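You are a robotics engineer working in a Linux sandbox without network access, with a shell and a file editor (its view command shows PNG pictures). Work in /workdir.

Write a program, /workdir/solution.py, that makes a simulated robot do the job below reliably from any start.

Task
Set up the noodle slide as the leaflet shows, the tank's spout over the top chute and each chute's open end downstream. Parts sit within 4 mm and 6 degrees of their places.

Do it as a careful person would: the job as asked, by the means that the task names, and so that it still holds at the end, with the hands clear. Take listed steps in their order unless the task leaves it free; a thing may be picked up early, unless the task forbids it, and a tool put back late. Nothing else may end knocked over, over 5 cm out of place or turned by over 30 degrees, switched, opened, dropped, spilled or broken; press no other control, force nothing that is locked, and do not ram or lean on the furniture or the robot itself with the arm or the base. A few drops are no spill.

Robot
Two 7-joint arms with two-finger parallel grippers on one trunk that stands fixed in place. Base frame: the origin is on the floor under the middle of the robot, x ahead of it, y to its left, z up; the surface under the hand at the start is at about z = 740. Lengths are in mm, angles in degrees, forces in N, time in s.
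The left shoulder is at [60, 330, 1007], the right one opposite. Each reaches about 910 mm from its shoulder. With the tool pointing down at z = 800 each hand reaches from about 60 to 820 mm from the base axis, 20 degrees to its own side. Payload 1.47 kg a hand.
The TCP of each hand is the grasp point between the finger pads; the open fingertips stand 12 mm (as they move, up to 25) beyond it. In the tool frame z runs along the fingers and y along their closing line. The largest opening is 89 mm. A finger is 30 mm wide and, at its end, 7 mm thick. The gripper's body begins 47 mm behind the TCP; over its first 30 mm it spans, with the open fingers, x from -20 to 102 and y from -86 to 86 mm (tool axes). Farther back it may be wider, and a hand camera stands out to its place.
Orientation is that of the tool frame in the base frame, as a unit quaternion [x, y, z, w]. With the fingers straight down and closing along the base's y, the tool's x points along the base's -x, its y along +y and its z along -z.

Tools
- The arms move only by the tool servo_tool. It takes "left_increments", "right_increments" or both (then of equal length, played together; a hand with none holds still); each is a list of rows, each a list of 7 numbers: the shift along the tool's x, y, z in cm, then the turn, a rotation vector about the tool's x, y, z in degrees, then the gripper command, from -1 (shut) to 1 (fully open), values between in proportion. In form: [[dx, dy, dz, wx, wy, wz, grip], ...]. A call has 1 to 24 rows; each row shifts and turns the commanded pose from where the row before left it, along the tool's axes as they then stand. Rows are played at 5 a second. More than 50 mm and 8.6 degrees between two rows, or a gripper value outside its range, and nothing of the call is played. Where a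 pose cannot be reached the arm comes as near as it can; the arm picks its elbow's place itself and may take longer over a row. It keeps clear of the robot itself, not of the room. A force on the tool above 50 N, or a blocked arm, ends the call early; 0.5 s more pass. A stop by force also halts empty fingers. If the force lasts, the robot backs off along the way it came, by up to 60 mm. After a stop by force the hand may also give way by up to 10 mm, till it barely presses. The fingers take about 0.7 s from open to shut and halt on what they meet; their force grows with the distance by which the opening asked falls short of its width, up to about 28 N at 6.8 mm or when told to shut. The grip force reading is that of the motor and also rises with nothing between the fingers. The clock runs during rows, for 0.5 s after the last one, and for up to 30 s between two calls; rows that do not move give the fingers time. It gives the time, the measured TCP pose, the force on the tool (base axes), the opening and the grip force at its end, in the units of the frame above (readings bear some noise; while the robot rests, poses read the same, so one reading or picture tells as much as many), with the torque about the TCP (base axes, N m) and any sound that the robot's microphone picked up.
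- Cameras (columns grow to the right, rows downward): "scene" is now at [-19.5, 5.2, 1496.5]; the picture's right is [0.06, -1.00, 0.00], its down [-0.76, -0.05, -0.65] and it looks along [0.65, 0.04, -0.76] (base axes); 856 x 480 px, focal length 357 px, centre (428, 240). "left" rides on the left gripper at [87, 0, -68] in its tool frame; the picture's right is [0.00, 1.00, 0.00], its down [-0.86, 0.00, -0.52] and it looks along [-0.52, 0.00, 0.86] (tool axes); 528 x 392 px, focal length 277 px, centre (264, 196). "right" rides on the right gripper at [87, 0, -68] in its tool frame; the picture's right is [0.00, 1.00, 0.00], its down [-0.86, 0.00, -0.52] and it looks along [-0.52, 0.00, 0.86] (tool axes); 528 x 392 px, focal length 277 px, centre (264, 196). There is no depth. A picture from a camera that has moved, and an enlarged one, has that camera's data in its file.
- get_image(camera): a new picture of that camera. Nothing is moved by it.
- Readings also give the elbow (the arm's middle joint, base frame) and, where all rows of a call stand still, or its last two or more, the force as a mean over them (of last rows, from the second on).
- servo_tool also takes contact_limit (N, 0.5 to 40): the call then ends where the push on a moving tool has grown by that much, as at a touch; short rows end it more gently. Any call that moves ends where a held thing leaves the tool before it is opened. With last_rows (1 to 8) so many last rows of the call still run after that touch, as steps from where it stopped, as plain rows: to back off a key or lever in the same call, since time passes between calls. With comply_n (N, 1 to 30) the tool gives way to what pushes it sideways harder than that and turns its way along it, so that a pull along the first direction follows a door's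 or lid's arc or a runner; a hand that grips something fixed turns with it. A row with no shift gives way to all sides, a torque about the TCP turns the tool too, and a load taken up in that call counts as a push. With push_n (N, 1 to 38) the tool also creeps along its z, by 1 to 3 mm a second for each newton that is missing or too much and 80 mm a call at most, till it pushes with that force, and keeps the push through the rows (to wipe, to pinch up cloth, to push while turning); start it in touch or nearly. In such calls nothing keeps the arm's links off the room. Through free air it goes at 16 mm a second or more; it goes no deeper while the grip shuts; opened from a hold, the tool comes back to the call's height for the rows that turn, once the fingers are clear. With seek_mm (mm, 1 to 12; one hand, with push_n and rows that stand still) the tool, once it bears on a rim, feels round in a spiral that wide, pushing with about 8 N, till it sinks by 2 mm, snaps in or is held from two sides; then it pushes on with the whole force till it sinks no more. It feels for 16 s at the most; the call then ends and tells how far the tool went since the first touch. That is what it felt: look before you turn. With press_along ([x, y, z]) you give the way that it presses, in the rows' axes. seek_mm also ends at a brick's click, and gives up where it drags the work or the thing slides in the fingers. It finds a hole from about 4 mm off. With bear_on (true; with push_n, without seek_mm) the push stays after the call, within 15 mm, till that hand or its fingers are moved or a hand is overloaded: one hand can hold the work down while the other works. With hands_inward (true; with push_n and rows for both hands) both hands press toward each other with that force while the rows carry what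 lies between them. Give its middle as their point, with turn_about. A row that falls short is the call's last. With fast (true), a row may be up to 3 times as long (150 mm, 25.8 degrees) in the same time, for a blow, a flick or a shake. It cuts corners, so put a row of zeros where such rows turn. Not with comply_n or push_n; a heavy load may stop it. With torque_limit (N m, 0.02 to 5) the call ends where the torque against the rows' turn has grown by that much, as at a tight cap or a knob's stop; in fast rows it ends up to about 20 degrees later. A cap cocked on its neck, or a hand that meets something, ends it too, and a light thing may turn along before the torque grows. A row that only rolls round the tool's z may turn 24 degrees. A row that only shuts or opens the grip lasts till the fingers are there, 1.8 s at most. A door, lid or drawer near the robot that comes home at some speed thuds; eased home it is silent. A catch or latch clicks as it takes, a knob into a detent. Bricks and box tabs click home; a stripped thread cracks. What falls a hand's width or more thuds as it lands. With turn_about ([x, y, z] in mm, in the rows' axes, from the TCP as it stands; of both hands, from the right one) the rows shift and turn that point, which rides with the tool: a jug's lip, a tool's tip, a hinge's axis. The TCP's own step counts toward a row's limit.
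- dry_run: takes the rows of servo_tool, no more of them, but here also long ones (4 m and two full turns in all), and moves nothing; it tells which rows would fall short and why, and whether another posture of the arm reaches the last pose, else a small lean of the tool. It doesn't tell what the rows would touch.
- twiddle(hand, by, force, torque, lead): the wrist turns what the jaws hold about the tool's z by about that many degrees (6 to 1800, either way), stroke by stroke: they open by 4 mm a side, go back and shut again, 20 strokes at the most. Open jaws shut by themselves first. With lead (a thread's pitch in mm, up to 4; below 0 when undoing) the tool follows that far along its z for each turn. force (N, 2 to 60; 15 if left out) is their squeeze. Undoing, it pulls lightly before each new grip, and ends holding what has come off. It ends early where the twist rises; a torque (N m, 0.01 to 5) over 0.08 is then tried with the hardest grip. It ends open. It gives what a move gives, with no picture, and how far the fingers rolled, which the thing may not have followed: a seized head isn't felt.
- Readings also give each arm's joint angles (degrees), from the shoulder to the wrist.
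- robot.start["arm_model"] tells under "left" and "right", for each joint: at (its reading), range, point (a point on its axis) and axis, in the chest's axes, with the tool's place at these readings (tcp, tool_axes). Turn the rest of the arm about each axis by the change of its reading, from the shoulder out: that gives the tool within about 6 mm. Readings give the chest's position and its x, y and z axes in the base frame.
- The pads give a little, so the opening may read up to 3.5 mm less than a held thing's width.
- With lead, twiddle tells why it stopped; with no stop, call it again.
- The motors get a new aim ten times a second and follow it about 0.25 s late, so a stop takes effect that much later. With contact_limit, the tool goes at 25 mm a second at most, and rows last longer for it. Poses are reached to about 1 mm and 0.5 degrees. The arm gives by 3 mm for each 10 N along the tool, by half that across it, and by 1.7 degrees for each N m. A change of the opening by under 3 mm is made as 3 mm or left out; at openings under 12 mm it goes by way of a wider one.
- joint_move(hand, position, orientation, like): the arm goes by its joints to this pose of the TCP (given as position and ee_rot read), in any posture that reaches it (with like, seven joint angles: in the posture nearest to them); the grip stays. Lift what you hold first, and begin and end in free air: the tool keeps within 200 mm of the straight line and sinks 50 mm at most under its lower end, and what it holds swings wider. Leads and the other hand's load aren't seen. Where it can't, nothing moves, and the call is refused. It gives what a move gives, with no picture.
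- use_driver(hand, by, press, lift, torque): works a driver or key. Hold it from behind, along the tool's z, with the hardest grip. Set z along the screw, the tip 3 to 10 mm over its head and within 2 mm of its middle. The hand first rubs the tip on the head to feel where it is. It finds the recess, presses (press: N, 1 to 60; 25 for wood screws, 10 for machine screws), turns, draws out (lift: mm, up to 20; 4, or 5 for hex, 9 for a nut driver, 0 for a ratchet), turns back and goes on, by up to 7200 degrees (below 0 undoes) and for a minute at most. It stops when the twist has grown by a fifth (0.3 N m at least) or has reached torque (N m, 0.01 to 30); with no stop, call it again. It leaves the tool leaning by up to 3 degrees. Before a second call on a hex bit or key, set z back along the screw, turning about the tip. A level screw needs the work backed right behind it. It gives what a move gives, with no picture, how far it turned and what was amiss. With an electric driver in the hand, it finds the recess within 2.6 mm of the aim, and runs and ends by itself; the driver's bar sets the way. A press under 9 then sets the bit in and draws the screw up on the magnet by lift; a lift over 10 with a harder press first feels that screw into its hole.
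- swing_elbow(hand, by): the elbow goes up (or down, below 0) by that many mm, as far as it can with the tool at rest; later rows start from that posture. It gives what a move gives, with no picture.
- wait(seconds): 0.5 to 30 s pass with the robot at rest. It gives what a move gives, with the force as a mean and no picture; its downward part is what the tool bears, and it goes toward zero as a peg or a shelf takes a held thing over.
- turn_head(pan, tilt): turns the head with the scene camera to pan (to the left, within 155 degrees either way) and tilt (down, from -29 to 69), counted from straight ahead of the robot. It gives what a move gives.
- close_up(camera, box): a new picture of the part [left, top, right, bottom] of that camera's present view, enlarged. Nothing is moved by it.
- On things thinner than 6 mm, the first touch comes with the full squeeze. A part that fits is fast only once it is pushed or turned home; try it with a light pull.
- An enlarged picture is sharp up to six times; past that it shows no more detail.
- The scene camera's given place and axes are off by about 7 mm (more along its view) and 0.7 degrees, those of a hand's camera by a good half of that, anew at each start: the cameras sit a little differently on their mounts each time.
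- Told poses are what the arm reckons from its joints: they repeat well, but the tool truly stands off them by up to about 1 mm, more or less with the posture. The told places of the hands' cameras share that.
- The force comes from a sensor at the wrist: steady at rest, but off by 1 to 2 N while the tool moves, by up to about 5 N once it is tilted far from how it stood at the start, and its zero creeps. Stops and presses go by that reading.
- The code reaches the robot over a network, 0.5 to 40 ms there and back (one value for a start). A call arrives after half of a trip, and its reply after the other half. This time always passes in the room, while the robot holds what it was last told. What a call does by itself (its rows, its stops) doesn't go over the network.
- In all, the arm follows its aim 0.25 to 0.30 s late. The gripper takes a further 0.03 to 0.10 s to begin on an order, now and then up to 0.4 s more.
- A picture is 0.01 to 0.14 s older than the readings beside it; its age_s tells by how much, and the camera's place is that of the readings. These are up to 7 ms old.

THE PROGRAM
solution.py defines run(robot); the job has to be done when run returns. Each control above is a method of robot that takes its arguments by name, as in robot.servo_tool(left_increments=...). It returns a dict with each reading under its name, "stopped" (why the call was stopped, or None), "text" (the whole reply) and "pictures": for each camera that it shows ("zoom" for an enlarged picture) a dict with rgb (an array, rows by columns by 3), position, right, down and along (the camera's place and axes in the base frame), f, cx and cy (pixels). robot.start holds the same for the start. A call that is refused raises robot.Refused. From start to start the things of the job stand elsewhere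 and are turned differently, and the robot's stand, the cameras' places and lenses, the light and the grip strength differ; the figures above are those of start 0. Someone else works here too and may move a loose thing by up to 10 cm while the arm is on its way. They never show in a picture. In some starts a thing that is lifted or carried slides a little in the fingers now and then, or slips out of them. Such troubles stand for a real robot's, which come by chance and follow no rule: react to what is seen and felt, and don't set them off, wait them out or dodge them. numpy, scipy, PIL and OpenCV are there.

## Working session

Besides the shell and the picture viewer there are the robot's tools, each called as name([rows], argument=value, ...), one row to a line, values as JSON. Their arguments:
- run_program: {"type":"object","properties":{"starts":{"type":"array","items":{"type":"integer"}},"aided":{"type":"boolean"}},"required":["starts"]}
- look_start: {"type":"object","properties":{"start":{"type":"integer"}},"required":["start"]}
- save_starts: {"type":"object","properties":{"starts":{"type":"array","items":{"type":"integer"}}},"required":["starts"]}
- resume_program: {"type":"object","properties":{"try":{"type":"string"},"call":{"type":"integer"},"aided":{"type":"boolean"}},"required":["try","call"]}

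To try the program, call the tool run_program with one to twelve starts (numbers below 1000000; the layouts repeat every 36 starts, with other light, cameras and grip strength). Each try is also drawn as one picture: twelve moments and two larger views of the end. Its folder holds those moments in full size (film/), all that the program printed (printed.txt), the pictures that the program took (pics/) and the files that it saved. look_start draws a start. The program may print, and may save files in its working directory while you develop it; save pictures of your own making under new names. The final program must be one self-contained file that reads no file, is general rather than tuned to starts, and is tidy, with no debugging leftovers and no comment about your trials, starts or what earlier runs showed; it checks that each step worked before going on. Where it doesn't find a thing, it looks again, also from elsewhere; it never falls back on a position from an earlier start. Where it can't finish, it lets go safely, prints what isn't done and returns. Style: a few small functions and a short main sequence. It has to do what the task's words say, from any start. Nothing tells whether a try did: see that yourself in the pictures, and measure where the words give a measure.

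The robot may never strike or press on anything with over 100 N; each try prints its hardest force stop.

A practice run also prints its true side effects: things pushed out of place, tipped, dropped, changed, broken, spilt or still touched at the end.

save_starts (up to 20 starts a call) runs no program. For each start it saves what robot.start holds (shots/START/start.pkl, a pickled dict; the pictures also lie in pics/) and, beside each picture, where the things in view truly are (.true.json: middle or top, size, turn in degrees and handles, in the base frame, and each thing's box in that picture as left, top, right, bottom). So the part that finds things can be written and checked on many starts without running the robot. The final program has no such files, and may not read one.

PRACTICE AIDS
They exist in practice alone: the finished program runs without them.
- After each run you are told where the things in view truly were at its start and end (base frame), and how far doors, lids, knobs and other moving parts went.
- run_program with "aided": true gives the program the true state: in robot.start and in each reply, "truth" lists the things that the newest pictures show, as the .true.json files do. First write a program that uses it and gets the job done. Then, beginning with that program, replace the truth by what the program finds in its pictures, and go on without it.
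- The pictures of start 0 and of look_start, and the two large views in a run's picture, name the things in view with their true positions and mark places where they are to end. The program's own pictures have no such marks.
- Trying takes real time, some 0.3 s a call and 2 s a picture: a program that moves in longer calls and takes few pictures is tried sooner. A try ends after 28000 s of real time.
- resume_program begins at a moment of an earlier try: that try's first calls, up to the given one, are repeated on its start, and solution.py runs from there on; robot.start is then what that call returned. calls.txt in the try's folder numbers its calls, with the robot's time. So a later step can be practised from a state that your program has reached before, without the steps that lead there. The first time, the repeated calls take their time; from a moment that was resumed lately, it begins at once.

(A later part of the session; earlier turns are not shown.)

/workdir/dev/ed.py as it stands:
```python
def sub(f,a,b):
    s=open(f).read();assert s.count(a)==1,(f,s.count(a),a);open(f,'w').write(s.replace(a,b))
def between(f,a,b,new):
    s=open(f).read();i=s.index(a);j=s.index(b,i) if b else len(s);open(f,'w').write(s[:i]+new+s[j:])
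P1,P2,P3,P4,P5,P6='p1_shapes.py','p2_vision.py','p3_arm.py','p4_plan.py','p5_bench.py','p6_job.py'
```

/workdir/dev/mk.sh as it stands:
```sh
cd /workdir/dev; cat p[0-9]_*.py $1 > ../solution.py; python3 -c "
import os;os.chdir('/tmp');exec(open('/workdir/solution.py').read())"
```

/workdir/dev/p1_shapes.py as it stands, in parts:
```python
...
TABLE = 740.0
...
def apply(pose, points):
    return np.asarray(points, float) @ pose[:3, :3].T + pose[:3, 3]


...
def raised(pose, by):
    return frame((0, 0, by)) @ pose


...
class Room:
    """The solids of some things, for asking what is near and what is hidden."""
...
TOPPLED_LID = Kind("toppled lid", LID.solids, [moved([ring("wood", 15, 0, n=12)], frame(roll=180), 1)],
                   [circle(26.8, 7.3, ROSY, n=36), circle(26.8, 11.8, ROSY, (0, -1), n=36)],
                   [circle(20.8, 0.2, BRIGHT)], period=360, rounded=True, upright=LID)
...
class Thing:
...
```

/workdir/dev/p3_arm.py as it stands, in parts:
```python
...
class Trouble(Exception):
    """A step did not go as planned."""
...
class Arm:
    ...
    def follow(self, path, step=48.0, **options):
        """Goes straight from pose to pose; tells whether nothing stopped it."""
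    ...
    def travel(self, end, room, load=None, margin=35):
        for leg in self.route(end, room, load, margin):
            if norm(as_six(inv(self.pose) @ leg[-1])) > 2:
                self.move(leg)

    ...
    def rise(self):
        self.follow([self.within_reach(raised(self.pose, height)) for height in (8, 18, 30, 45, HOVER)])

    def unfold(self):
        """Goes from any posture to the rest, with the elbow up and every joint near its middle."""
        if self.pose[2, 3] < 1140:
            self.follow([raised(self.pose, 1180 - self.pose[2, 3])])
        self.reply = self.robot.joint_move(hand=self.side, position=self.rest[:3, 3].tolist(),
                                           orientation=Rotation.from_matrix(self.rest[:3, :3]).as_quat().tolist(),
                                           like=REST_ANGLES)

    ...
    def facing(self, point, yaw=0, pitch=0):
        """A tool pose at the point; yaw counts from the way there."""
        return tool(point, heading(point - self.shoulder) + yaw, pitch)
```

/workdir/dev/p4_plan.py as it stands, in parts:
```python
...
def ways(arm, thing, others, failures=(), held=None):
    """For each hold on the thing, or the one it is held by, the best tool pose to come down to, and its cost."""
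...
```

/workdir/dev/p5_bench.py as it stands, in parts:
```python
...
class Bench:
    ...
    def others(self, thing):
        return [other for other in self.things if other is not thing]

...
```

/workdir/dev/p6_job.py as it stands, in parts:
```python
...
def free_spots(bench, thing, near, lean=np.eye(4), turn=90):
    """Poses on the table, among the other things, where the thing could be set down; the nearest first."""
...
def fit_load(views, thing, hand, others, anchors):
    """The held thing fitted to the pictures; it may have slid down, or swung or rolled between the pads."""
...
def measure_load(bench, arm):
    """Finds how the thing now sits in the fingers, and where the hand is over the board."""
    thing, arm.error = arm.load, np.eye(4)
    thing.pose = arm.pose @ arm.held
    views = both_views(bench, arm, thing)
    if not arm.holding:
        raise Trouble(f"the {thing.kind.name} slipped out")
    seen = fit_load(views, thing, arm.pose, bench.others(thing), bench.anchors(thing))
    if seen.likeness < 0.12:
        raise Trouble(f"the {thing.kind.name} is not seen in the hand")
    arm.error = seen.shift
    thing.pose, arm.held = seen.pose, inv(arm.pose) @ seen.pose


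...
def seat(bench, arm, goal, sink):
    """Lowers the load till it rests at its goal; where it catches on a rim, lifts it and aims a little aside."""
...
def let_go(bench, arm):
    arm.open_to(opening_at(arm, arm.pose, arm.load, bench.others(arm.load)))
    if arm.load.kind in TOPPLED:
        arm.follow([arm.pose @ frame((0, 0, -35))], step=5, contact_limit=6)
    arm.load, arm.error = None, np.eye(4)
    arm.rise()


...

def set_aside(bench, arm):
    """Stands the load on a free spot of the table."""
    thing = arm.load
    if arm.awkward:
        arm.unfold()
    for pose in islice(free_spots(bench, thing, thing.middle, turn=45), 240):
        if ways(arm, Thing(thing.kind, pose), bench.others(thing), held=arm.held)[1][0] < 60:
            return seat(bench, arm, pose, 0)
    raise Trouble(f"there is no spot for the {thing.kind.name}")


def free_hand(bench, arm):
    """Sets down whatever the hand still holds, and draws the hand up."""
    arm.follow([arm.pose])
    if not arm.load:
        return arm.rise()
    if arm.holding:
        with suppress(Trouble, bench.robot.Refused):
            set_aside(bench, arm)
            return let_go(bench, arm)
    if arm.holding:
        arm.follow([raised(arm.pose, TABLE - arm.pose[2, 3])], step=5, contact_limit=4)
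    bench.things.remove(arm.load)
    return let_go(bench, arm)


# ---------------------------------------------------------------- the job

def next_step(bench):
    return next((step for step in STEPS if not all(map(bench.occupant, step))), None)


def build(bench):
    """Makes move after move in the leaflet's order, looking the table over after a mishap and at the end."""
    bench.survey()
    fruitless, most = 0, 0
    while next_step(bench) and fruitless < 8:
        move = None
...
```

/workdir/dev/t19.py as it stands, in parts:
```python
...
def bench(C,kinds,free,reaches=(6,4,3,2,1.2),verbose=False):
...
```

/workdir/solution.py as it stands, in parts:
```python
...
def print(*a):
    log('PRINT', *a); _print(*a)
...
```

```bash
cd /workdir/dev && python3 - <<'E'
from ed import *
sub(P6,'''        raise Trouble(f"the {thing.kind.name} slipped out")
    seen = fit_load(''','''        raise Trouble(f"the {thing.kind.name} slipped out")
    if thing.kind is TOPPLED_LID:  # held by its edge, it shows too little to be measured
        return
    seen = fit_load(''')
between(P6,'def set_aside(bench, arm):','# ---------------------------------------------------------------- the job','''def set_aside(bench, arm):
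    """Stands the load on a free spot of the table."""
    thing = arm.load
    if arm.awkward:
        arm.unfold()
    for pose in islice(free_spots(bench, thing, thing.middle, turn=45), 240):
        if ways(arm, Thing(thing.kind, pose), bench.others(thing), held=arm.held)[1][0] < 60:
            return seat(bench, arm, pose, 0)
    raise Trouble(f"there is no spot for the {thing.kind.name}")


def lay_down(bench, arm):
    """Lowers the load, however it is held, till it touches the table at a free spot."""
    thing = arm.load
    for spot in islice(free_spots(bench, thing, (450, 300 * arm.sign)), 1):
        with suppress(Trouble):
            above = arm.facing(spot[:3, 3] + (0, 0, 2 * thing.kind.radius + thing.kind.height))
            arm.travel(above, Room(bench.others(thing)), apply(arm.held, thing.kind.skin), 20)
    arm.follow([raised(arm.pose, TABLE - arm.pose[2, 3])], step=5, contact_limit=4)


def free_hand(bench, arm):
    """Sets down whatever the hand still holds, and draws the hand up."""
    arm.follow([arm.pose])
    if not arm.load:
        return arm.rise()
    if arm.holding:
        with suppress(Trouble, bench.robot.Refused):
            set_aside(bench, arm)
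            return let_go(bench, arm)
    if arm.holding:
        lay_down(bench, arm)
    bench.things.remove(arm.load)
    return let_go(bench, arm)


''')
E
sed -n '/^def free_hand/,/^def next_step/p' p6_job.py; cat ed.py; sh mk.sh "devlog.py resumehook.py"
```

```text
def free_hand(bench, arm):
    """Sets down whatever the hand still holds, and draws the hand up."""
    arm.follow([arm.pose])
    if not arm.load:
        return arm.rise()
    if arm.holding:
        with suppress(Trouble, bench.robot.Refused):
            set_aside(bench, arm)
            return let_go(bench, arm)
    if arm.holding:
        lay_down(bench, arm)
    bench.things.remove(arm.load)
    return let_go(bench, arm)


# ---------------------------------------------------------------- the job

def next_step(bench):
def sub(f,a,b):
    s=open(f).read();assert s.count(a)==1,(f,s.count(a),a);open(f,'w').write(s.replace(a,b))
def between(f,a,b,new):
    s=open(f).read();i=s.index(a);j=s.index(b,i) if b else len(s);open(f,'w').write(s[:i]+new+s[j:])
P1,P2,P3,P4,P5,P6='p1_shapes.py','p2_vision.py','p3_arm.py','p4_plan.py','p5_bench.py','p6_job.py'
```

resume_program(try="027_start37", call=676, aided=true)

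```text
start 37: the program ran to its end; ended at 1096 s after 171 calls; force stops 0; side effects: none; picture: runs/031_start37/film.png
truly, at the start (base frame, mm): noodle slide board middle [557.0, 10.0, 754.0], turned -88.0 degrees; short bamboo post middle [820.0, -308.0, 784.0], turned 165.0 degrees; short bamboo post middle [732.0, -115.0, 784.0], turned -69.0 degrees; medium bamboo post middle [649.0, -367.0, 812.0], turned -89.0 degrees; medium bamboo post middle [650.0, -417.0, 812.0], turned -89.0 degrees; long bamboo post middle [700.0, -291.0, 834.0], turned -89.0 degrees; long bamboo post middle [701.0, -341.0, 834.0], turned -89.0 degrees; longest bamboo post middle [702.0, -391.0, 855.0], turned -89.0 degrees; long bamboo chute middle [582.0, 246.0, 766.0], turned -180.0 degrees; short bamboo chute middle [544.0, 452.0, 765.0], turned 170.0 degrees; long bamboo chute middle [514.0, 318.0, 766.0], turned -176.0 degrees; catch pail middle [507.0, -299.0, 762.0], turned -92.0 degrees; woven strainer middle [492.0, -438.0, 760.0], turned 160.0 degrees; dipping cup middle [457.0, -583.0, 765.0], turned -136.0 degrees; dipping cup middle [377.0, -92.0, 765.0], turned 50.0 degrees; bamboo water tank middle [848.0, 315.0, 775.0], turned 89.0 degrees
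truly, at the end (base frame, mm): noodle slide board middle [557.0, 10.0, 754.0], turned -88.0 degrees; short bamboo post middle [493.0, 36.0, 790.0], turned -148.0 degrees; short bamboo post middle [499.0, -102.0, 790.0], turned -52.0 degrees; medium bamboo post middle [546.0, -126.0, 812.0], turned -72.0 degrees; medium bamboo post middle [615.0, -123.0, 812.0], turned -12.0 degrees; long bamboo post middle [616.0, 73.0, 834.0], turned -57.0 degrees; long bamboo post middle [622.0, -68.0, 834.0], turned -14.0 degrees; longest bamboo post middle [612.0, 162.0, 855.0], turned -42.0 degrees; long bamboo chute middle [496.0, -33.0, 850.0], turned 93.0 degrees; short bamboo chute middle [580.0, -124.0, 894.0], turned -177.0 degrees; long bamboo chute middle [618.0, 2.0, 938.0], turned -88.0 degrees; catch pail middle [504.0, 125.0, 786.0], turned -61.0 degrees; woven strainer middle [504.0, 126.0, 803.0], turned -166.0 degrees; dipping cup middle [558.0, 28.0, 789.0], turned -28.0 degrees; dipping cup middle [562.0, -46.0, 789.0], turned 82.0 degrees; bamboo water tank middle [612.0, 145.0, 989.0], turned -88.0 degrees
The noodle slide is set up.
```

```bash
cd /workdir && grep -n "FIT\|MOVE\|PRINT" runs/031_start37/log.txt | cut -c1-200 | head -60
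```

```text
14:    FIT0 check lid sup 0.06 n65 [0.2 0.3] d [-2.87 -2.4  -0.01  0.    0.    0.  ] at [ 398. -304.  740.] tilt 0.0 sh [0. 0. 0.]
52:MOVE toppled lid right cost 59 sink 0 [   6.  357. -238.   25.   50.   -1.] [ 441.5 -360.   758. ] cpu 55
58:    FIT1 follow_thing toppled lid sup 0.79 n48 [0.7] d [ 1.62  0.13  0.37 -0.37 -0.15  0.75] at [ 431.1 -281.3  768. ] tilt 140.2 sh [0. 0. 0.]
62:    FIT2 follow_thing toppled lid sup 0.74 n43 [0.9] d [-0.39 -0.41 -1.91 -0.68  1.45 -0.05] at [ 431.  -281.6  765.8] tilt 138.6 sh [0. 0. 0.]
94:MOVE lid right cost 54 sink 0 [  -5.  380. -227.    5.   -0.    0.] [390. -80. 740.] cpu 60
100:    FIT3 follow_thing lid sup 0.95 n41 [1.] d [ 0.88  0.37 -0.11  0.    0.    0.  ] at [ 440.  -360.   739.9] tilt 0.0 sh [0. 0. 0.]
104:    FIT4 follow_thing lid sup 0.94 n31 [0.5 1. ] d [0.88 0.2  0.24 0.   0.   0.  ] at [ 440.9 -359.8  740.1] tilt 0.0 sh [0. 0. 0.]
110:    FIT5 measure_load lid sup 0.75 n57 [0.8 0.9] d [-1.29  0.9   1.    0.01 -0.3  -0.  ] at [ 439.5 -360.6  771.5] tilt 0.3 sh [-1.2 -0.9 -0.1]
117:    FIT6 measure_load lid sup 0.79 n58 [0.8 1. ] d [ 0.74 -0.03 -0.15  0.   -0.9  -0.01] at [390.3 -78.7 751.8] tilt 0.9 sh [-0.5 -0.8 -0.6]
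124:    FIT7 measure_load lid sup 0.78 n58 [0.6 1. ] d [-0.79 -0.22  0.53  0.04 -0.23 -0.05] at [390.3 -79.9 745.8] tilt 0.0 sh [-0.2 -0.7 -0.4]
131:    FIT8 confirm lid sup 0.91 n77 [1. 1.] d [-0.58 -0.01  0.63  0.83 -1.27 -0.06] at [389.7 -79.8 740.6] tilt 1.5 sh [-0.2 -0.1 -0.1]
132:MOVE lid left cost 23 sink 7 [ -51.  526. -227.   -9.   -0.    2.] [ 611.6  161.8 1017. ] cpu 61
142:    FIT9 follow_thing lid sup 0.93 n41 [1.  0.7] d [ 0.18 -0.36 -0.24 -0.    0.    0.  ] at [389.9 -80.2 740.4] tilt 1.5 sh [0. 0. 0.]
146:    FIT10 follow_thing lid sup 0.90 n31 [0.9 0.8] d [ 0.28 -0.59 -0.29 -0.    0.    0.  ] at [390.2 -80.8 740.1] tilt 1.5 sh [0. 0. 0.]
152:    FIT11 measure_load lid sup 0.87 n55 [0.9 1. ] d [-1.08  0.44  0.33 -0.33 -0.62  0.05] at [388.7 -79.9 772.2] tilt 1.3 sh [-0.1  1.1  0.1]
159:    FIT12 measure_load lid sup 0.77 n60 [0.9 1. ] d [-0.59 -0.7   0.11 -0.38  0.77  0.  ] at [ 611.9  160.9 1036.7] tilt 1.0 sh [-0.2  0.8 -0.1]
166:    FIT13 measure_load lid sup 0.80 n60 [0.9 1. ] d [-0.48 -0.76 -0.23 -0.18  0.23  0.01] at [ 611.4  161.6 1029.9] tilt 0.4 sh [-0.1  0.6 -0.1]
179:    FIT14 confirm lid sup 0.90 n82 [1.  0.8] d [-0.54 -0.98 -0.16  0.02 -0.28 -0.03] at [ 611.1  160.9 1016.8] tilt 0.3 sh [ 0.   0.5 -0.1]
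189:PRINT The noodle slide is set up.
```

View /workdir/runs/031_start37/film.png

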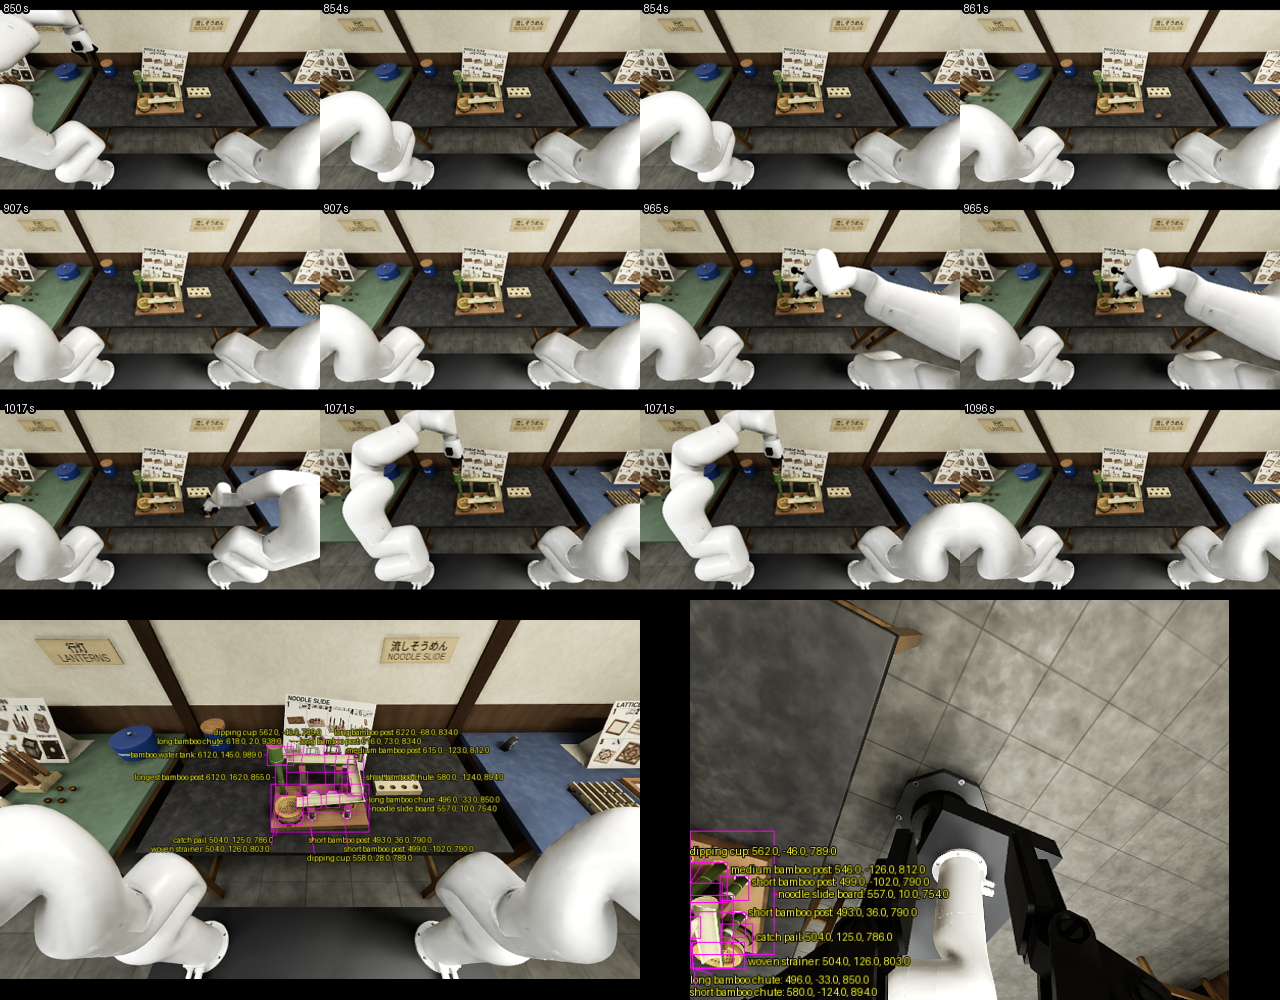

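```bash
cd /workdir/dev && mkdir -p bak31 && cp p[0-9]_*.py bak31/ && sh mk.sh && cp ../solution.py clean_v31.py && wc -l ../solution.py && awk 'length>120{print FILENAME": "FNR}' ../solution.py; python3 - <<'E'
import ast,collections,re
src=open('/workdir/solution.py').read()
t=ast.parse(src)
names=collections.Counter(re.findall(r'[A-Za-z_]\w*',src))
defs=[]
for n in ast.walk(t):
    if isinstance(n,(ast.FunctionDef,ast.ClassDef)): defs.append(n.name)
    if isinstance(n,ast.Name) and isinstance(n.ctx,ast.Store): defs.append(n.id)
    if isinstance(n,ast.alias): defs.append(n.asname or n.name)
    if isinstance(n,ast.arg): defs.append(n.arg)
print([d for d in set(defs) if names[d]<2])
# unused locals/args
for f in ast.walk(t):
    if isinstance(f,ast.FunctionDef):
        st={n.id for n in ast.walk(f) if isinstance(n,ast.Name) and isinstance(n.ctx,ast.Store)}|{a.arg for a in f.args.args}
        ld={n.id for n in ast.walk(f) if isinstance(n,ast.Name) and isinstance(n.ctx,ast.Load)}
        if st-ld-{'_','self'}: print(f.name,st-ld)
print(sorted(((f.end_lineno-f.lineno+1,f.name) for f in ast.walk(t) if isinstance(f,ast.FunctionDef)),reverse=True)[:8])
E
grep -n "open(\|pickle\|truth\|sleep" ../solution.py
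```

```text
1644 ../solution.py
['__post_init__', 'run']
[(30, 'refit'), (26, 'choose'), (24, 'solve'), (23, 'search'), (21, 'search'), (21, 'build'), (20, 'ways'), (20, 'fit_load')]
```

run_program(starts=[30,31,32,33,34,35])

```text
start 30: the program ran to its end; ended at 873 s after 688 calls; force stops 0; side effects: none; picture: runs/032_start30/film.png
truly, at the start (base frame, mm): noodle slide board middle [507.0, 136.0, 754.0], turned -88.0 degrees; short bamboo post middle [325.0, -118.0, 784.0], turned 145.0 degrees; short bamboo post middle [745.0, -290.0, 784.0], turned 172.0 degrees; medium bamboo post middle [600.0, -237.0, 812.0], turned -84.0 degrees; medium bamboo post middle [606.0, -286.0, 812.0], turned -84.0 degrees; long bamboo post middle [644.0, -156.0, 834.0], turned -84.0 degrees; long bamboo post middle [649.0, -206.0, 834.0], turned -84.0 degrees; longest bamboo post middle [655.0, -256.0, 855.0], turned -84.0 degrees; long bamboo chute middle [672.0, 197.0, 766.0], turned 92.0 degrees; short bamboo chute middle [396.0, 550.0, 765.0], turned -19.0 degrees; long bamboo chute middle [345.0, 321.0, 766.0], turned -89.0 degrees; catch pail middle [481.0, -188.0, 762.0], turned -77.0 degrees; woven strainer middle [511.0, -415.0, 760.0], turned 143.0 degrees; dipping cup middle [364.0, -203.0, 765.0], turned -67.0 degrees; dipping cup middle [379.0, -308.0, 765.0], turned -78.0 degrees; bamboo water tank middle [464.0, 387.0, 775.0], turned 23.0 degrees
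truly, at the end (base frame, mm): noodle slide board middle [507.0, 136.0, 754.0], turned -88.0 degrees; short bamboo post middle [449.0, 23.0, 790.0], turned 147.0 degrees; short bamboo post middle [443.0, 163.0, 790.0], turned -142.0 degrees; medium bamboo post middle [496.0, 0.0, 812.0], turned -82.0 degrees; medium bamboo post middle [565.0, 3.0, 812.0], turned -127.0 degrees; long bamboo post middle [572.0, 59.0, 834.0], turned -111.0 degrees; long bamboo post middle [566.0, 198.0, 834.0], turned 18.0 degrees; longest bamboo post middle [563.0, 288.0, 855.0], turned -7.0 degrees; long bamboo chute middle [446.0, 93.0, 850.0], turned 93.0 degrees; short bamboo chute middle [530.0, 2.0, 894.0], turned -178.0 degrees; long bamboo chute middle [569.0, 128.0, 938.0], turned -88.0 degrees; catch pail middle [455.0, 253.0, 786.0], turned -61.0 degrees; woven strainer middle [454.0, 253.0, 803.0], turned -108.0 degrees; dipping cup middle [511.0, 81.0, 789.0], turned -35.0 degrees; dipping cup middle [508.0, 155.0, 789.0], turned 1.0 degrees; bamboo water tank middle [564.0, 270.0, 989.0], turned -87.0 degrees
The noodle slide is set up.

start 31: the program ran to its end; ended at 1412 s after 1004 calls; force stops 0; side effects: none; picture: runs/032_start31/film.png
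truly, at the start (base frame, mm): noodle slide board middle [646.0, 95.0, 754.0], turned 93.0 degrees; short bamboo post middle [748.0, -381.0, 784.0], turned -118.0 degrees; short bamboo post middle [792.0, -192.0, 784.0], turned -11.0 degrees; medium bamboo post middle [694.0, -265.0, 812.0], turned -90.0 degrees; medium bamboo post middle [694.0, -315.0, 812.0], turned -90.0 degrees; long bamboo post middle [746.0, -190.0, 834.0], turned -90.0 degrees; long bamboo post middle [746.0, -240.0, 834.0], turned -90.0 degrees; longest bamboo post middle [746.0, -290.0, 855.0], turned -90.0 degrees; long bamboo chute middle [638.0, 556.0, 766.0], turned -162.0 degrees; short bamboo chute middle [583.0, 353.0, 765.0], turned 0.0 degrees; long bamboo chute middle [584.0, 422.0, 766.0], turned -176.0 degrees; catch pail middle [598.0, -169.0, 762.0], turned -93.0 degrees; woven strainer middle [588.0, -312.0, 760.0], turned -86.0 degrees; dipping cup middle [460.0, 74.0, 765.0], turned -164.0 degrees; dipping cup middle [469.0, -37.0, 765.0], turned 99.0 degrees; bamboo water tank middle [837.0, 411.0, 775.0], turned -87.0 degrees
truly, at the end (base frame, mm): noodle slide board middle [646.0, 95.0, 754.0], turned 93.0 degrees; short bamboo post middle [709.0, 67.0, 790.0], turned -131.0 degrees; short bamboo post middle [703.0, 207.0, 790.0], turned 49.0 degrees; medium bamboo post middle [656.0, 230.0, 812.0], turned -12.0 degrees; medium bamboo post middle [586.0, 227.0, 812.0], turned -117.0 degrees; long bamboo post middle [580.0, 172.0, 834.0], turned -56.0 degrees; long bamboo post middle [586.0, 31.0, 834.0], turned -119.0 degrees; longest bamboo post middle [591.0, -58.0, 855.0], turned -54.0 degrees; long bamboo chute middle [840.0, 153.0, 758.0], turned -96.0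 degrees; short bamboo chute middle [621.0, 228.0, 894.0], turned 3.0 degrees; long bamboo chute middle [583.0, 102.0, 938.0], turned 93.0 degrees; catch pail middle [700.0, -21.0, 786.0], turned -74.0 degrees; woven strainer middle [701.0, -20.0, 803.0], turned -67.0 degrees; dipping cup middle [646.0, 76.0, 789.0], turned -162.0 degrees; dipping cup middle [642.0, 149.0, 789.0], turned 83.0 degrees; bamboo water tank middle [486.0, -141.0, 760.0], turned 142.0 degrees
the long chute is not where it was
no long chute is to be found
Not in place: long chute, tank, lid

start 32: the program ran to its end; ended at 987 s after 591 calls; force stops 0; side effects: none; picture: runs/032_start32/film.png
truly, at the start (base frame, mm): noodle slide board middle [526.0, -70.0, 754.0], turned -87.0 degrees; short bamboo post middle [675.0, 26.0, 784.0], turned -83.0 degrees; short bamboo post middle [683.0, -20.0, 784.0], turned -78.0 degrees; medium bamboo post middle [606.0, -437.0, 812.0], turned -96.0 degrees; medium bamboo post middle [601.0, -486.0, 812.0], turned -96.0 degrees; long bamboo post middle [666.0, -368.0, 834.0], turned -96.0 degrees; long bamboo post middle [660.0, -417.0, 834.0], turned -96.0 degrees; longest bamboo post middle [655.0, -467.0, 855.0], turned -96.0 degrees; long bamboo chute middle [759.0, 340.0, 766.0], turned -68.0 degrees; short bamboo chute middle [435.0, 387.0, 765.0], turned 124.0 degrees; long bamboo chute middle [535.0, 239.0, 766.0], turned 169.0 degrees; catch pail middle [492.0, -353.0, 762.0], turned 1.0 degrees; woven strainer middle [495.0, -484.0, 760.0], turned -87.0 degrees; dipping cup middle [357.0, -202.0, 765.0], turned -88.0 degrees; dipping cup middle [377.0, -368.0, 765.0], turned -171.0 degrees; bamboo water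 tank middle [560.0, 413.0, 775.0], turned -120.0 degrees
truly, at the end (base frame, mm): noodle slide board middle [526.0, -70.0, 754.0], turned -87.0 degrees; short bamboo post middle [462.0, -43.0, 790.0], turned -111.0 degrees; short bamboo post middle [469.0, -183.0, 790.0], turned -132.0 degrees; medium bamboo post middle [585.0, -202.0, 812.0], turned -24.0 degrees; medium bamboo post middle [514.0, -205.0, 812.0], turned -41.0 degrees; long bamboo post middle [664.0, -357.0, 834.0], turned -95.0 degrees; long bamboo post middle [652.0, -395.0, 834.0], turned -84.0 degrees; longest bamboo post middle [581.0, 82.0, 855.0], turned -48.0 degrees; long bamboo chute middle [759.0, 340.0, 766.0], turned -68.0 degrees; short bamboo chute middle [435.0, 387.0, 765.0], turned 124.0 degrees; long bamboo chute middle [535.0, 239.0, 766.0], turned 169.0 degrees; catch pail middle [472.0, 46.0, 786.0], turned 49.0 degrees; woven strainer middle [471.0, 46.0, 803.0], turned 21.0 degrees; dipping cup middle [528.0, -53.0, 789.0], turned -131.0 degrees; dipping cup middle [531.0, -125.0, 789.0], turned -104.0 degrees; bamboo water tank middle [560.0, 413.0, 775.0], turned -120.0 degrees
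the medium post is not where it was
the medium post has moved
no long post is to be found
no long post is to be found
Not in place: long post, long post, long chute, short chute, long chute, tank, lid

start 33: the program ran to its end; ended at 886 s after 704 calls; force stops 0; side effects: none; picture: runs/032_start33/film.png
truly, at the start (base frame, mm): noodle slide board middle [583.0, 39.0, 754.0], turned -93.0 degrees; short bamboo post middle [740.0, -179.0, 784.0], turned 8.0 degrees; short bamboo post middle [871.0, -261.0, 784.0], turned -94.0 degrees; medium bamboo post middle [631.0, -341.0, 812.0], turned -100.0 degrees; medium bamboo post middle [622.0, -390.0, 812.0], turned -100.0 degrees; long bamboo post middle [695.0, -276.0, 834.0], turned -100.0 degrees; long bamboo post middle [686.0, -325.0, 834.0], turned -100.0 degrees; longest bamboo post middle [677.0, -374.0, 855.0], turned -100.0 degrees; long bamboo chute middle [573.0, 294.0, 766.0], turned 177.0 degrees; short bamboo chute middle [567.0, 423.0, 765.0], turned -156.0 degrees; long bamboo chute middle [621.0, 565.0, 766.0], turned -17.0 degrees; catch pail middle [516.0, -319.0, 762.0], turned -73.0 degrees; woven strainer middle [481.0, -529.0, 760.0], turned 164.0 degrees; dipping cup middle [470.0, -207.0, 765.0], turned 10.0 degrees; dipping cup middle [392.0, -300.0, 765.0], turned 82.0 degrees; bamboo water tank middle [411.0, 389.0, 775.0], turned 107.0 degrees
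truly, at the end (base frame, mm): noodle slide board middle [583.0, 39.0, 754.0], turned -93.0 degrees; short bamboo post middle [514.0, -67.0, 790.0], turned 19.0 degrees; short bamboo post middle [523.0, 73.0, 790.0], turned -37.0 degrees; medium bamboo post middle [559.0, -94.0, 812.0], turned -89.0 degrees; long bamboo post middle [640.0, -43.0, 834.0], turned -119.0 degrees; long bamboo post middle [648.0, 96.0, 834.0], turned 16.0 degrees; longest bamboo post middle [653.0, 186.0, 855.0], turned -30.0 degrees; long bamboo chute middle [518.0, 3.0, 850.0], turned 86.0 degrees; short bamboo chute middle [594.0, -96.0, 894.0], turned 177.0 degrees; long bamboo chute middle [643.0, 26.0, 938.0], turned -93.0 degrees; catch pail middle [541.0, 160.0, 786.0], turned -2.0 degrees; woven strainer middle [541.0, 161.0, 803.0], turned -81.0 degrees; dipping cup middle [586.0, 58.0, 789.0], turned 66.0 degrees; dipping cup middle [583.0, -16.0, 789.0], turned 138.0 degrees; bamboo water tank middle [652.0, 169.0, 989.0], turned -94.0 degrees; tank lid middle [654.0, 187.0, 1031.0], turned 145.0 degrees
the strainer is not where it was
The noodle slide is set up.

start 34: the program ran to its end; ended at 744 s after 608 calls; force stops 0; side effects: none; picture: runs/032_start34/film.png
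truly, at the start (base frame, mm): noodle slide board middle [526.0, 64.0, 754.0], turned 88.0 degrees; short bamboo post middle [731.0, -8.0, 784.0], turned 164.0 degrees; short bamboo post middle [808.0, -136.0, 784.0], turned 173.0 degrees; medium bamboo post middle [643.0, -303.0, 812.0], turned -93.0 degrees; medium bamboo post middle [640.0, -353.0, 812.0], turned -93.0 degrees; long bamboo post middle [699.0, -231.0, 834.0], turned -93.0 degrees; long bamboo post middle [696.0, -280.0, 834.0], turned -93.0 degrees; longest bamboo post middle [693.0, -330.0, 855.0], turned -93.0 degrees; long bamboo chute middle [724.0, 187.0, 766.0], turned 85.0 degrees; short bamboo chute middle [438.0, 555.0, 765.0], turned 89.0 degrees; long bamboo chute middle [517.0, 343.0, 766.0], turned -165.0 degrees; catch pail middle [536.0, -226.0, 762.0], turned -93.0 degrees; woven strainer middle [575.0, -473.0, 760.0], turned -60.0 degrees; dipping cup middle [503.0, -342.0, 765.0], turned 89.0 degrees; dipping cup middle [426.0, -248.0, 765.0], turned -22.0 degrees; bamboo water tank middle [541.0, 482.0, 775.0], turned 145.0 degrees
truly, at the end (base frame, mm): noodle slide board middle [526.0, 64.0, 754.0], turned 88.0 degrees; short bamboo post middle [593.0, 171.0, 790.0], turned 176.0 degrees; medium bamboo post middle [478.0, 201.0, 812.0], turned -96.0 degrees; medium bamboo post middle [549.0, 198.0, 812.0], turned -51.0 degrees; long bamboo post middle [467.0, 146.0, 834.0], turned -66.0 degrees; long bamboo post middle [461.0, 6.0, 834.0], turned -111.0 degrees; longest bamboo post middle [457.0, -84.0, 855.0], turned -66.0 degrees; long bamboo chute middle [464.0, 76.0, 938.0], turned 87.0 degrees; short bamboo chute middle [514.0, 199.0, 894.0], turned -2.0 degrees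; long bamboo chute middle [589.0, 101.0, 850.0], turned -92.0 degrees; catch pail middle [568.0, -56.0, 786.0], turned -95.0 degrees; woven strainer middle [569.0, -55.0, 803.0], turned -3.0 degrees; dipping cup middle [523.0, 47.0, 789.0], turned 176.0 degrees; dipping cup middle [527.0, 120.0, 789.0], turned 50.0 degrees; bamboo water tank middle [457.0, -66.0, 989.0], turned 88.0 degrees; tank lid middle [458.0, -84.0, 1031.0], turned 134.0 degrees
the pail is not where it was
The noodle slide is set up.

start 35: the program ran to its end; ended at 956 s after 735 calls; force stops 0; side effects: none; picture: runs/032_start35/film.png
truly, at the start (base frame, mm): noodle slide board middle [567.0, 88.0, 754.0], turned -88.0 degrees; short bamboo post middle [737.0, 159.0, 784.0], turned 116.0 degrees; short bamboo post middle [733.0, -58.0, 784.0], turned 29.0 degrees; medium bamboo post middle [669.0, -312.0, 812.0], turned -72.0 degrees; medium bamboo post middle [684.0, -359.0, 812.0], turned -72.0 degrees; long bamboo post middle [696.0, -224.0, 834.0], turned -72.0 degrees; long bamboo post middle [711.0, -272.0, 834.0], turned -72.0 degrees; longest bamboo post middle [726.0, -320.0, 855.0], turned -72.0 degrees; long bamboo chute middle [672.0, 336.0, 766.0], turned -5.0 degrees; short bamboo chute middle [532.0, 636.0, 765.0], turned -7.0 degrees; long bamboo chute middle [669.0, 458.0, 766.0], turned 175.0 degrees; catch pail middle [532.0, -200.0, 762.0], turned -87.0 degrees; woven strainer middle [499.0, -336.0, 760.0], turned -97.0 degrees; dipping cup middle [428.0, -168.0, 765.0], turned 19.0 degrees; dipping cup middle [394.0, -38.0, 765.0], turned -1.0 degrees; bamboo water tank middle [785.0, 578.0, 775.0], turned -157.0 degrees
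truly, at the end (base frame, mm): noodle slide board middle [567.0, 88.0, 754.0], turned -88.0 degrees; short bamboo post middle [508.0, -24.0, 790.0], turned 87.0 degrees; short bamboo post middle [504.0, 116.0, 790.0], turned 90.0 degrees; medium bamboo post middle [553.0, -47.0, 812.0], turned 20.0 degrees; medium bamboo post middle [624.0, -46.0, 812.0], turned -131.0 degrees; long bamboo post middle [628.0, 149.0, 834.0], turned -40.0 degrees; long bamboo post middle [631.0, 10.0, 834.0], turned 4.0 degrees; longest bamboo post middle [625.0, 240.0, 855.0], turned 4.0 degrees; long bamboo chute middle [629.0, 79.0, 938.0], turned -88.0 degrees; short bamboo chute middle [589.0, -47.0, 894.0], turned -179.0 degrees; long bamboo chute middle [506.0, 46.0, 850.0], turned 91.0 degrees; catch pail middle [516.0, 204.0, 786.0], turned -41.0 degrees; woven strainer middle [515.0, 204.0, 803.0], turned -4.0 degrees; dipping cup middle [571.0, 33.0, 789.0], turned 80.0 degrees; dipping cup middle [569.0, 105.0, 789.0], turned 17.0 degrees; bamboo water tank middle [625.0, 222.0, 989.0], turned -89.0 degrees
the cup is not where it was
the medium post is not where it was
The noodle slide is set up.
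```

View /workdir/runs/032_start31/film.png

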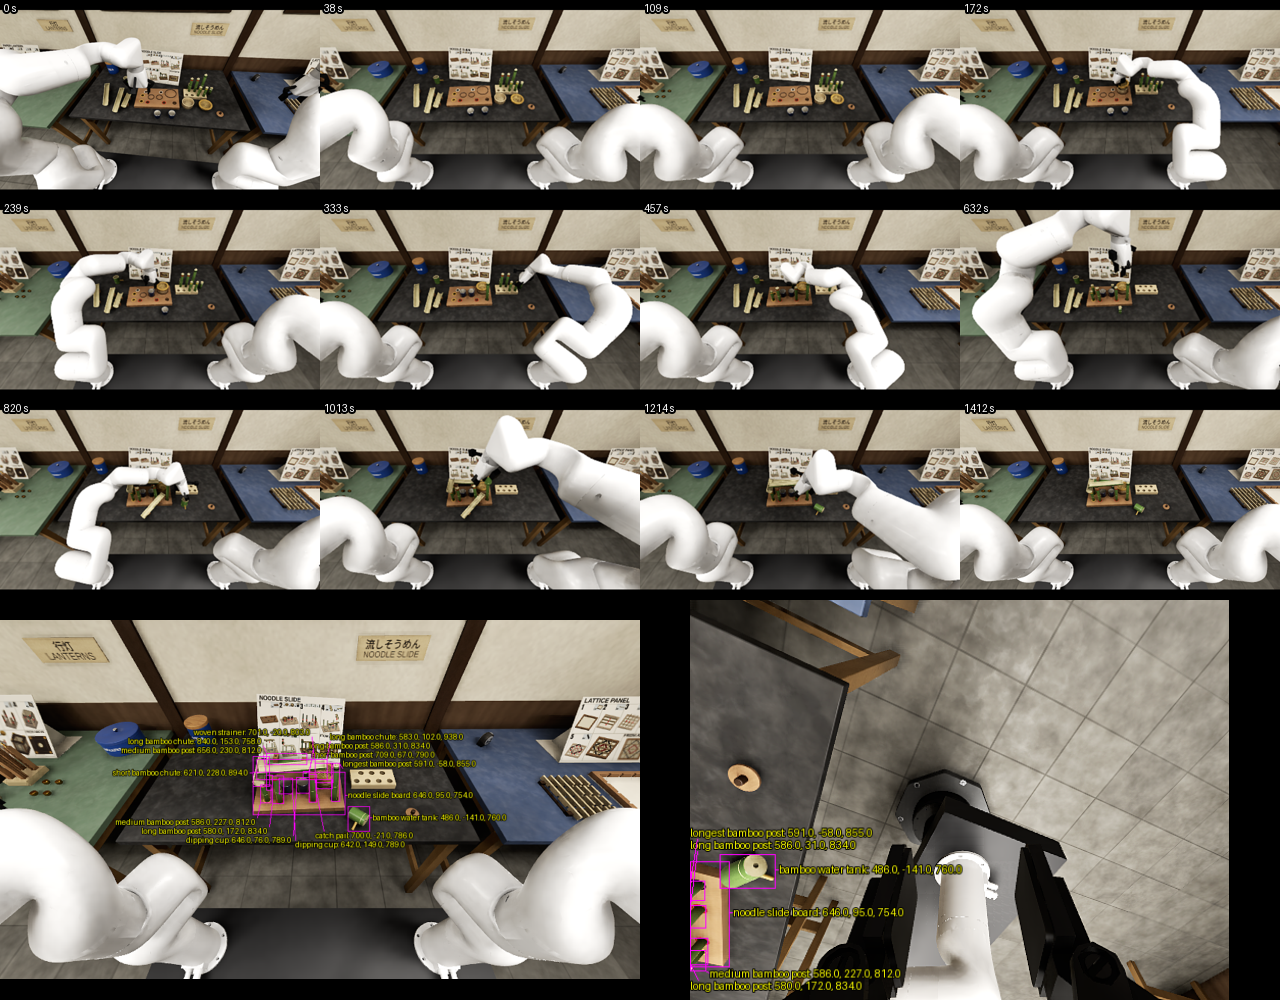

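View /workdir/runs/032_start32/film.png

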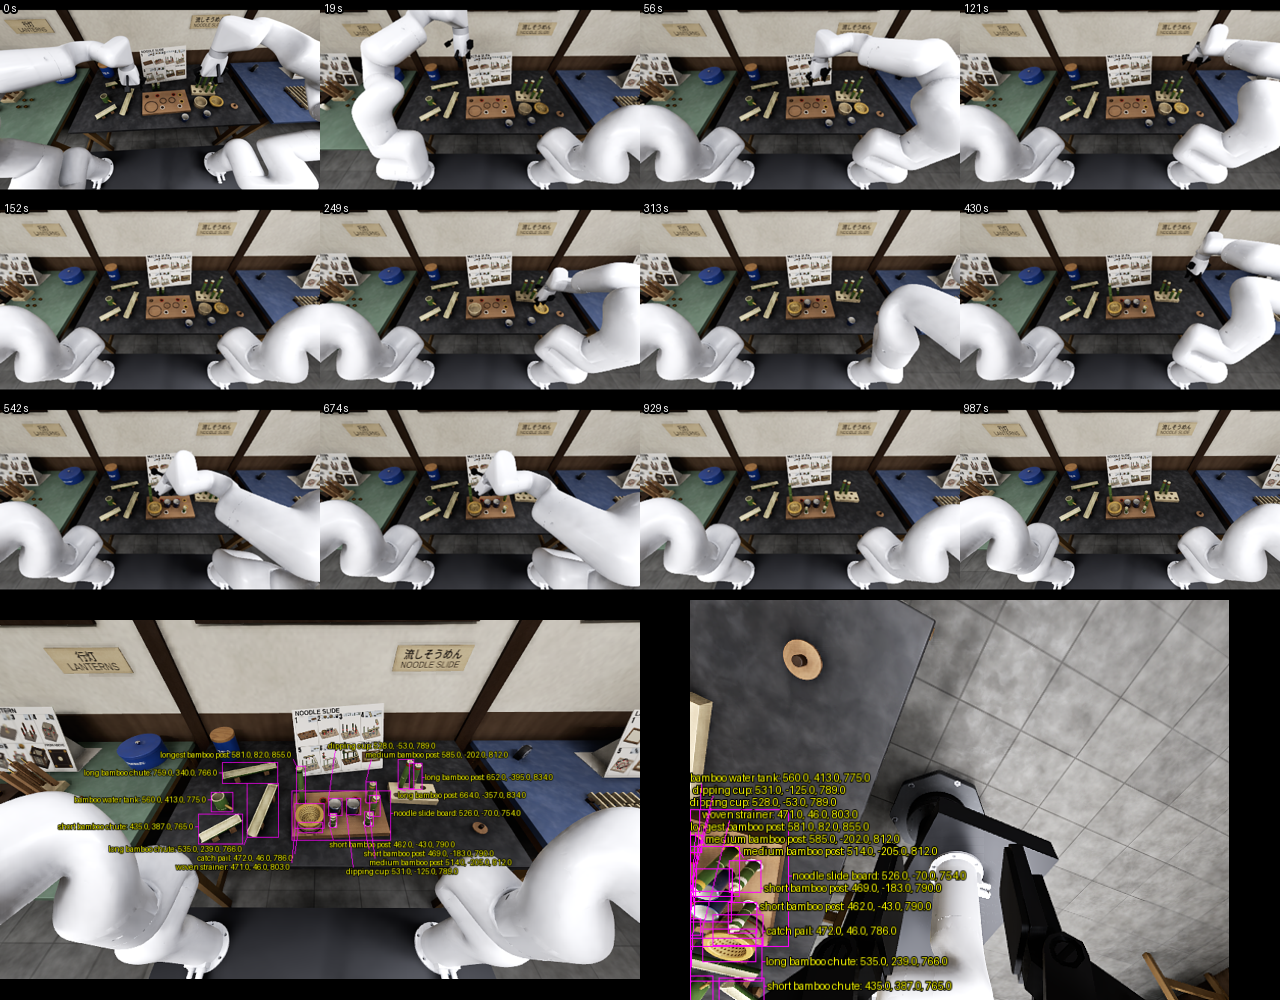

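```bash
cd /workdir; ls runs/032_start31 runs/032_start31/pics | head -30; ls runs/032_start31/pics | wc -l; sed -n 1,5p runs/032_start31/calls.txt | cut -c1-250; grep -n "thud\|slip\|left the\|stopp" runs/032_start31/calls.txt | cut -c1-200 | head -30
```

```text
runs/032_start31:
calls.txt
film
film.png
pics
printed.txt
solution.py

runs/032_start31/pics:
000_left.json
000_left.png
000_right.json
000_right.png
000_scene.json
000_scene.png
007_scene.json
007_scene.png
008_zoom.json
008_zoom.png
013_left.json
013_left.png
017_left.json
017_left.png
021_left.json
021_left.png
033_right.json
033_right.png
037_right.json
037_right.png
041_right.json
588
1 1.2 s servo_tool
2 5.0 s joint_move
3 6.1 s servo_tool
4 9.4 s joint_move
5 10.5 s turn_head
```

```bash
cd /workdir && cat > dev/sheet.py <<'E'
import sys,glob,os,cv2,numpy as np
run,a,b=sys.argv[1],int(sys.argv[2]),int(sys.argv[3])
cols=int(sys.argv[4]) if len(sys.argv)>4 else 6
only=sys.argv[5] if len(sys.argv)>5 else ''
fs=sorted(glob.glob(f'/workdir/runs/{run}/pics/*.png'),key=lambda f:int(os.path.basename(f).split('_')[0]))
fs=[f for f in fs if a<=int(os.path.basename(f).split('_')[0])<=b and only in os.path.basename(f)]
w=1800//cols;h=int(w*.68)
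ims=[]
for f in fs:
    im=cv2.resize(cv2.imread(f),(w,h),interpolation=cv2.INTER_AREA)
    cv2.putText(im,os.path.basename(f)[:-4],(4,16),0,.55,(0,255,255),2);ims.append(im)
while len(ims)%cols: ims.append(np.zeros_like(ims[0]))
cv2.imwrite('/workdir/pics/m.png',np.vstack([np.hstack(ims[i:i+cols]) for i in range(0,len(ims),cols)]))
print(len(fs))
E
ls runs/032_start31/pics/*.png | xargs -n1 basename | sed 's/.png//' | sort -n | tr '\n' ' ' | cut -c1-4000; echo; awk '$2>500 && $2<830' runs/032_start31/calls.txt | awk '{printf "%s:%s:%s ",$1,$2,substr($4,1,4)}' | cut -c1-300
```

```text
000_left 000_right 000_scene 007_scene 008_zoom 013_left 017_left 021_left 033_right 037_right 041_right 047_zoom 048_zoom 049_zoom 050_zoom 051_zoom 052_zoom 059_right 062_right 067_right 068_zoom 074_right 075_zoom 078_right 079_zoom 085_right 086_zoom 092_right 095_right 100_right 101_zoom 106_right 107_zoom 114_right 115_zoom 119_right 120_zoom 127_right 128_zoom 134_right 135_zoom 146_right 147_zoom 156_left 160_left 164_left 165_zoom 170_left 171_zoom 178_left 179_zoom 188_left 189_zoom 194_left 197_left 202_left 203_zoom 208_left 209_zoom 215_left 216_zoom 226_left 227_zoom 236_right 239_right 244_right 245_zoom 250_right 251_zoom 254_right 255_zoom 265_right 266_zoom 272_right 275_right 280_right 281_zoom 286_right 287_zoom 290_right 291_zoom 297_right 298_zoom 304_right 307_right 312_right 313_zoom 318_right 319_zoom 325_right 326_zoom 332_right 333_zoom 339_right 342_right 346_right 347_zoom 353_right 354_zoom 358_right 359_zoom 368_right 369_zoom 376_right 379_right 383_right 384_zoom 389_right 390_zoom 397_right 398_zoom 403_right 404_zoom 410_right 414_right 418_right 419_zoom 424_right 425_zoom 431_right 432_zoom 441_right 442_zoom 451_left 454_left 459_left 460_zoom 465_left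 466_zoom 472_left 473_zoom 482_left 483_zoom 492_right 495_right 499_right 500_zoom 505_right 506_zoom 513_right 514_zoom 520_right 521_zoom 530_right 531_zoom 539_left 542_left 546_left 547_zoom 552_left 553_zoom 556_left 557_zoom 562_left 563_zoom 570_left 571_zoom 577_left 580_left 584_left 585_zoom 590_left 591_zoom 597_left 598_zoom 608_left 609_zoom 614_left 617_left 621_left 622_zoom 627_left 628_zoom 631_left 632_zoom 638_left 639_zoom 644_left 647_left 651_left 652_zoom 657_left 658_zoom 663_left 664_zoom 671_left 672_zoom 677_left 680_left 684_left 685_zoom 690_left 691_zoom 697_left 698_zoom 705_left 706_zoom 714_right 717_right 721_right 722_zoom 727_right 728_zoom 731_right 732_zoom 742_right 743_zoom 749_right 752_right 756_right 757_zoom 762_right 763_zoom 767_right 768_zoom 777_right 778_zoom 783_zoom 784_zoom 785_zoom 786_zoom 787_zoom 788_zoom 792_right 795_right 802_left 810_right 816_left 819_left 827_right 837_left 840_left 844_left 845_zoom 850_left 851_zoom 857_left 858_zoom 867_left 868_zoom 874_left 878_left 883_left 884_zoom 889_left 890_zoom 893_left 894_zoom 901_left 902_zoom 906_zoom 907_zoom 908_zoom 909_zoom 910_zoom 911_zoom 915_right 918_right 925_left 932_right 940_left 944_left 952_right 958_right 961_right 966_right 967_zoom 972_right 973_zoom 979_right 980_zoom 989_right 990_zoom 1000_left 1004_left 1009_zoom 1010_zoom 1011_zoom 1012_zoom 1013_zoom 1014_zoom 1018_right 1021_right 1027_left 1033_right 1039_left 1044_left 1053_right 1056_zoom 1057_zoom 1058_zoom 1059_zoom 1060_zoom 1061_zoom 

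391:500.9:serv 392:501.9:wait 393:501.9:get_ 394:501.9:clos 395:503.1:serv 396:504.1:serv 397:505.0:serv 398:506.7:serv 399:507.7:serv 400:509.2:serv 401:510.2:wait 402:510.2:get_ 403:510.3:clos 404:512.6:serv 405:517.9:serv 406:518.7:serv 407:519.8:serv 408:525.2:serv 409:526.1:serv 410:527.8:serv 
```

```bash
cd /workdir && python3 dev/sheet.py 032_start31 530 790 7 zoom
```

```text
36
```

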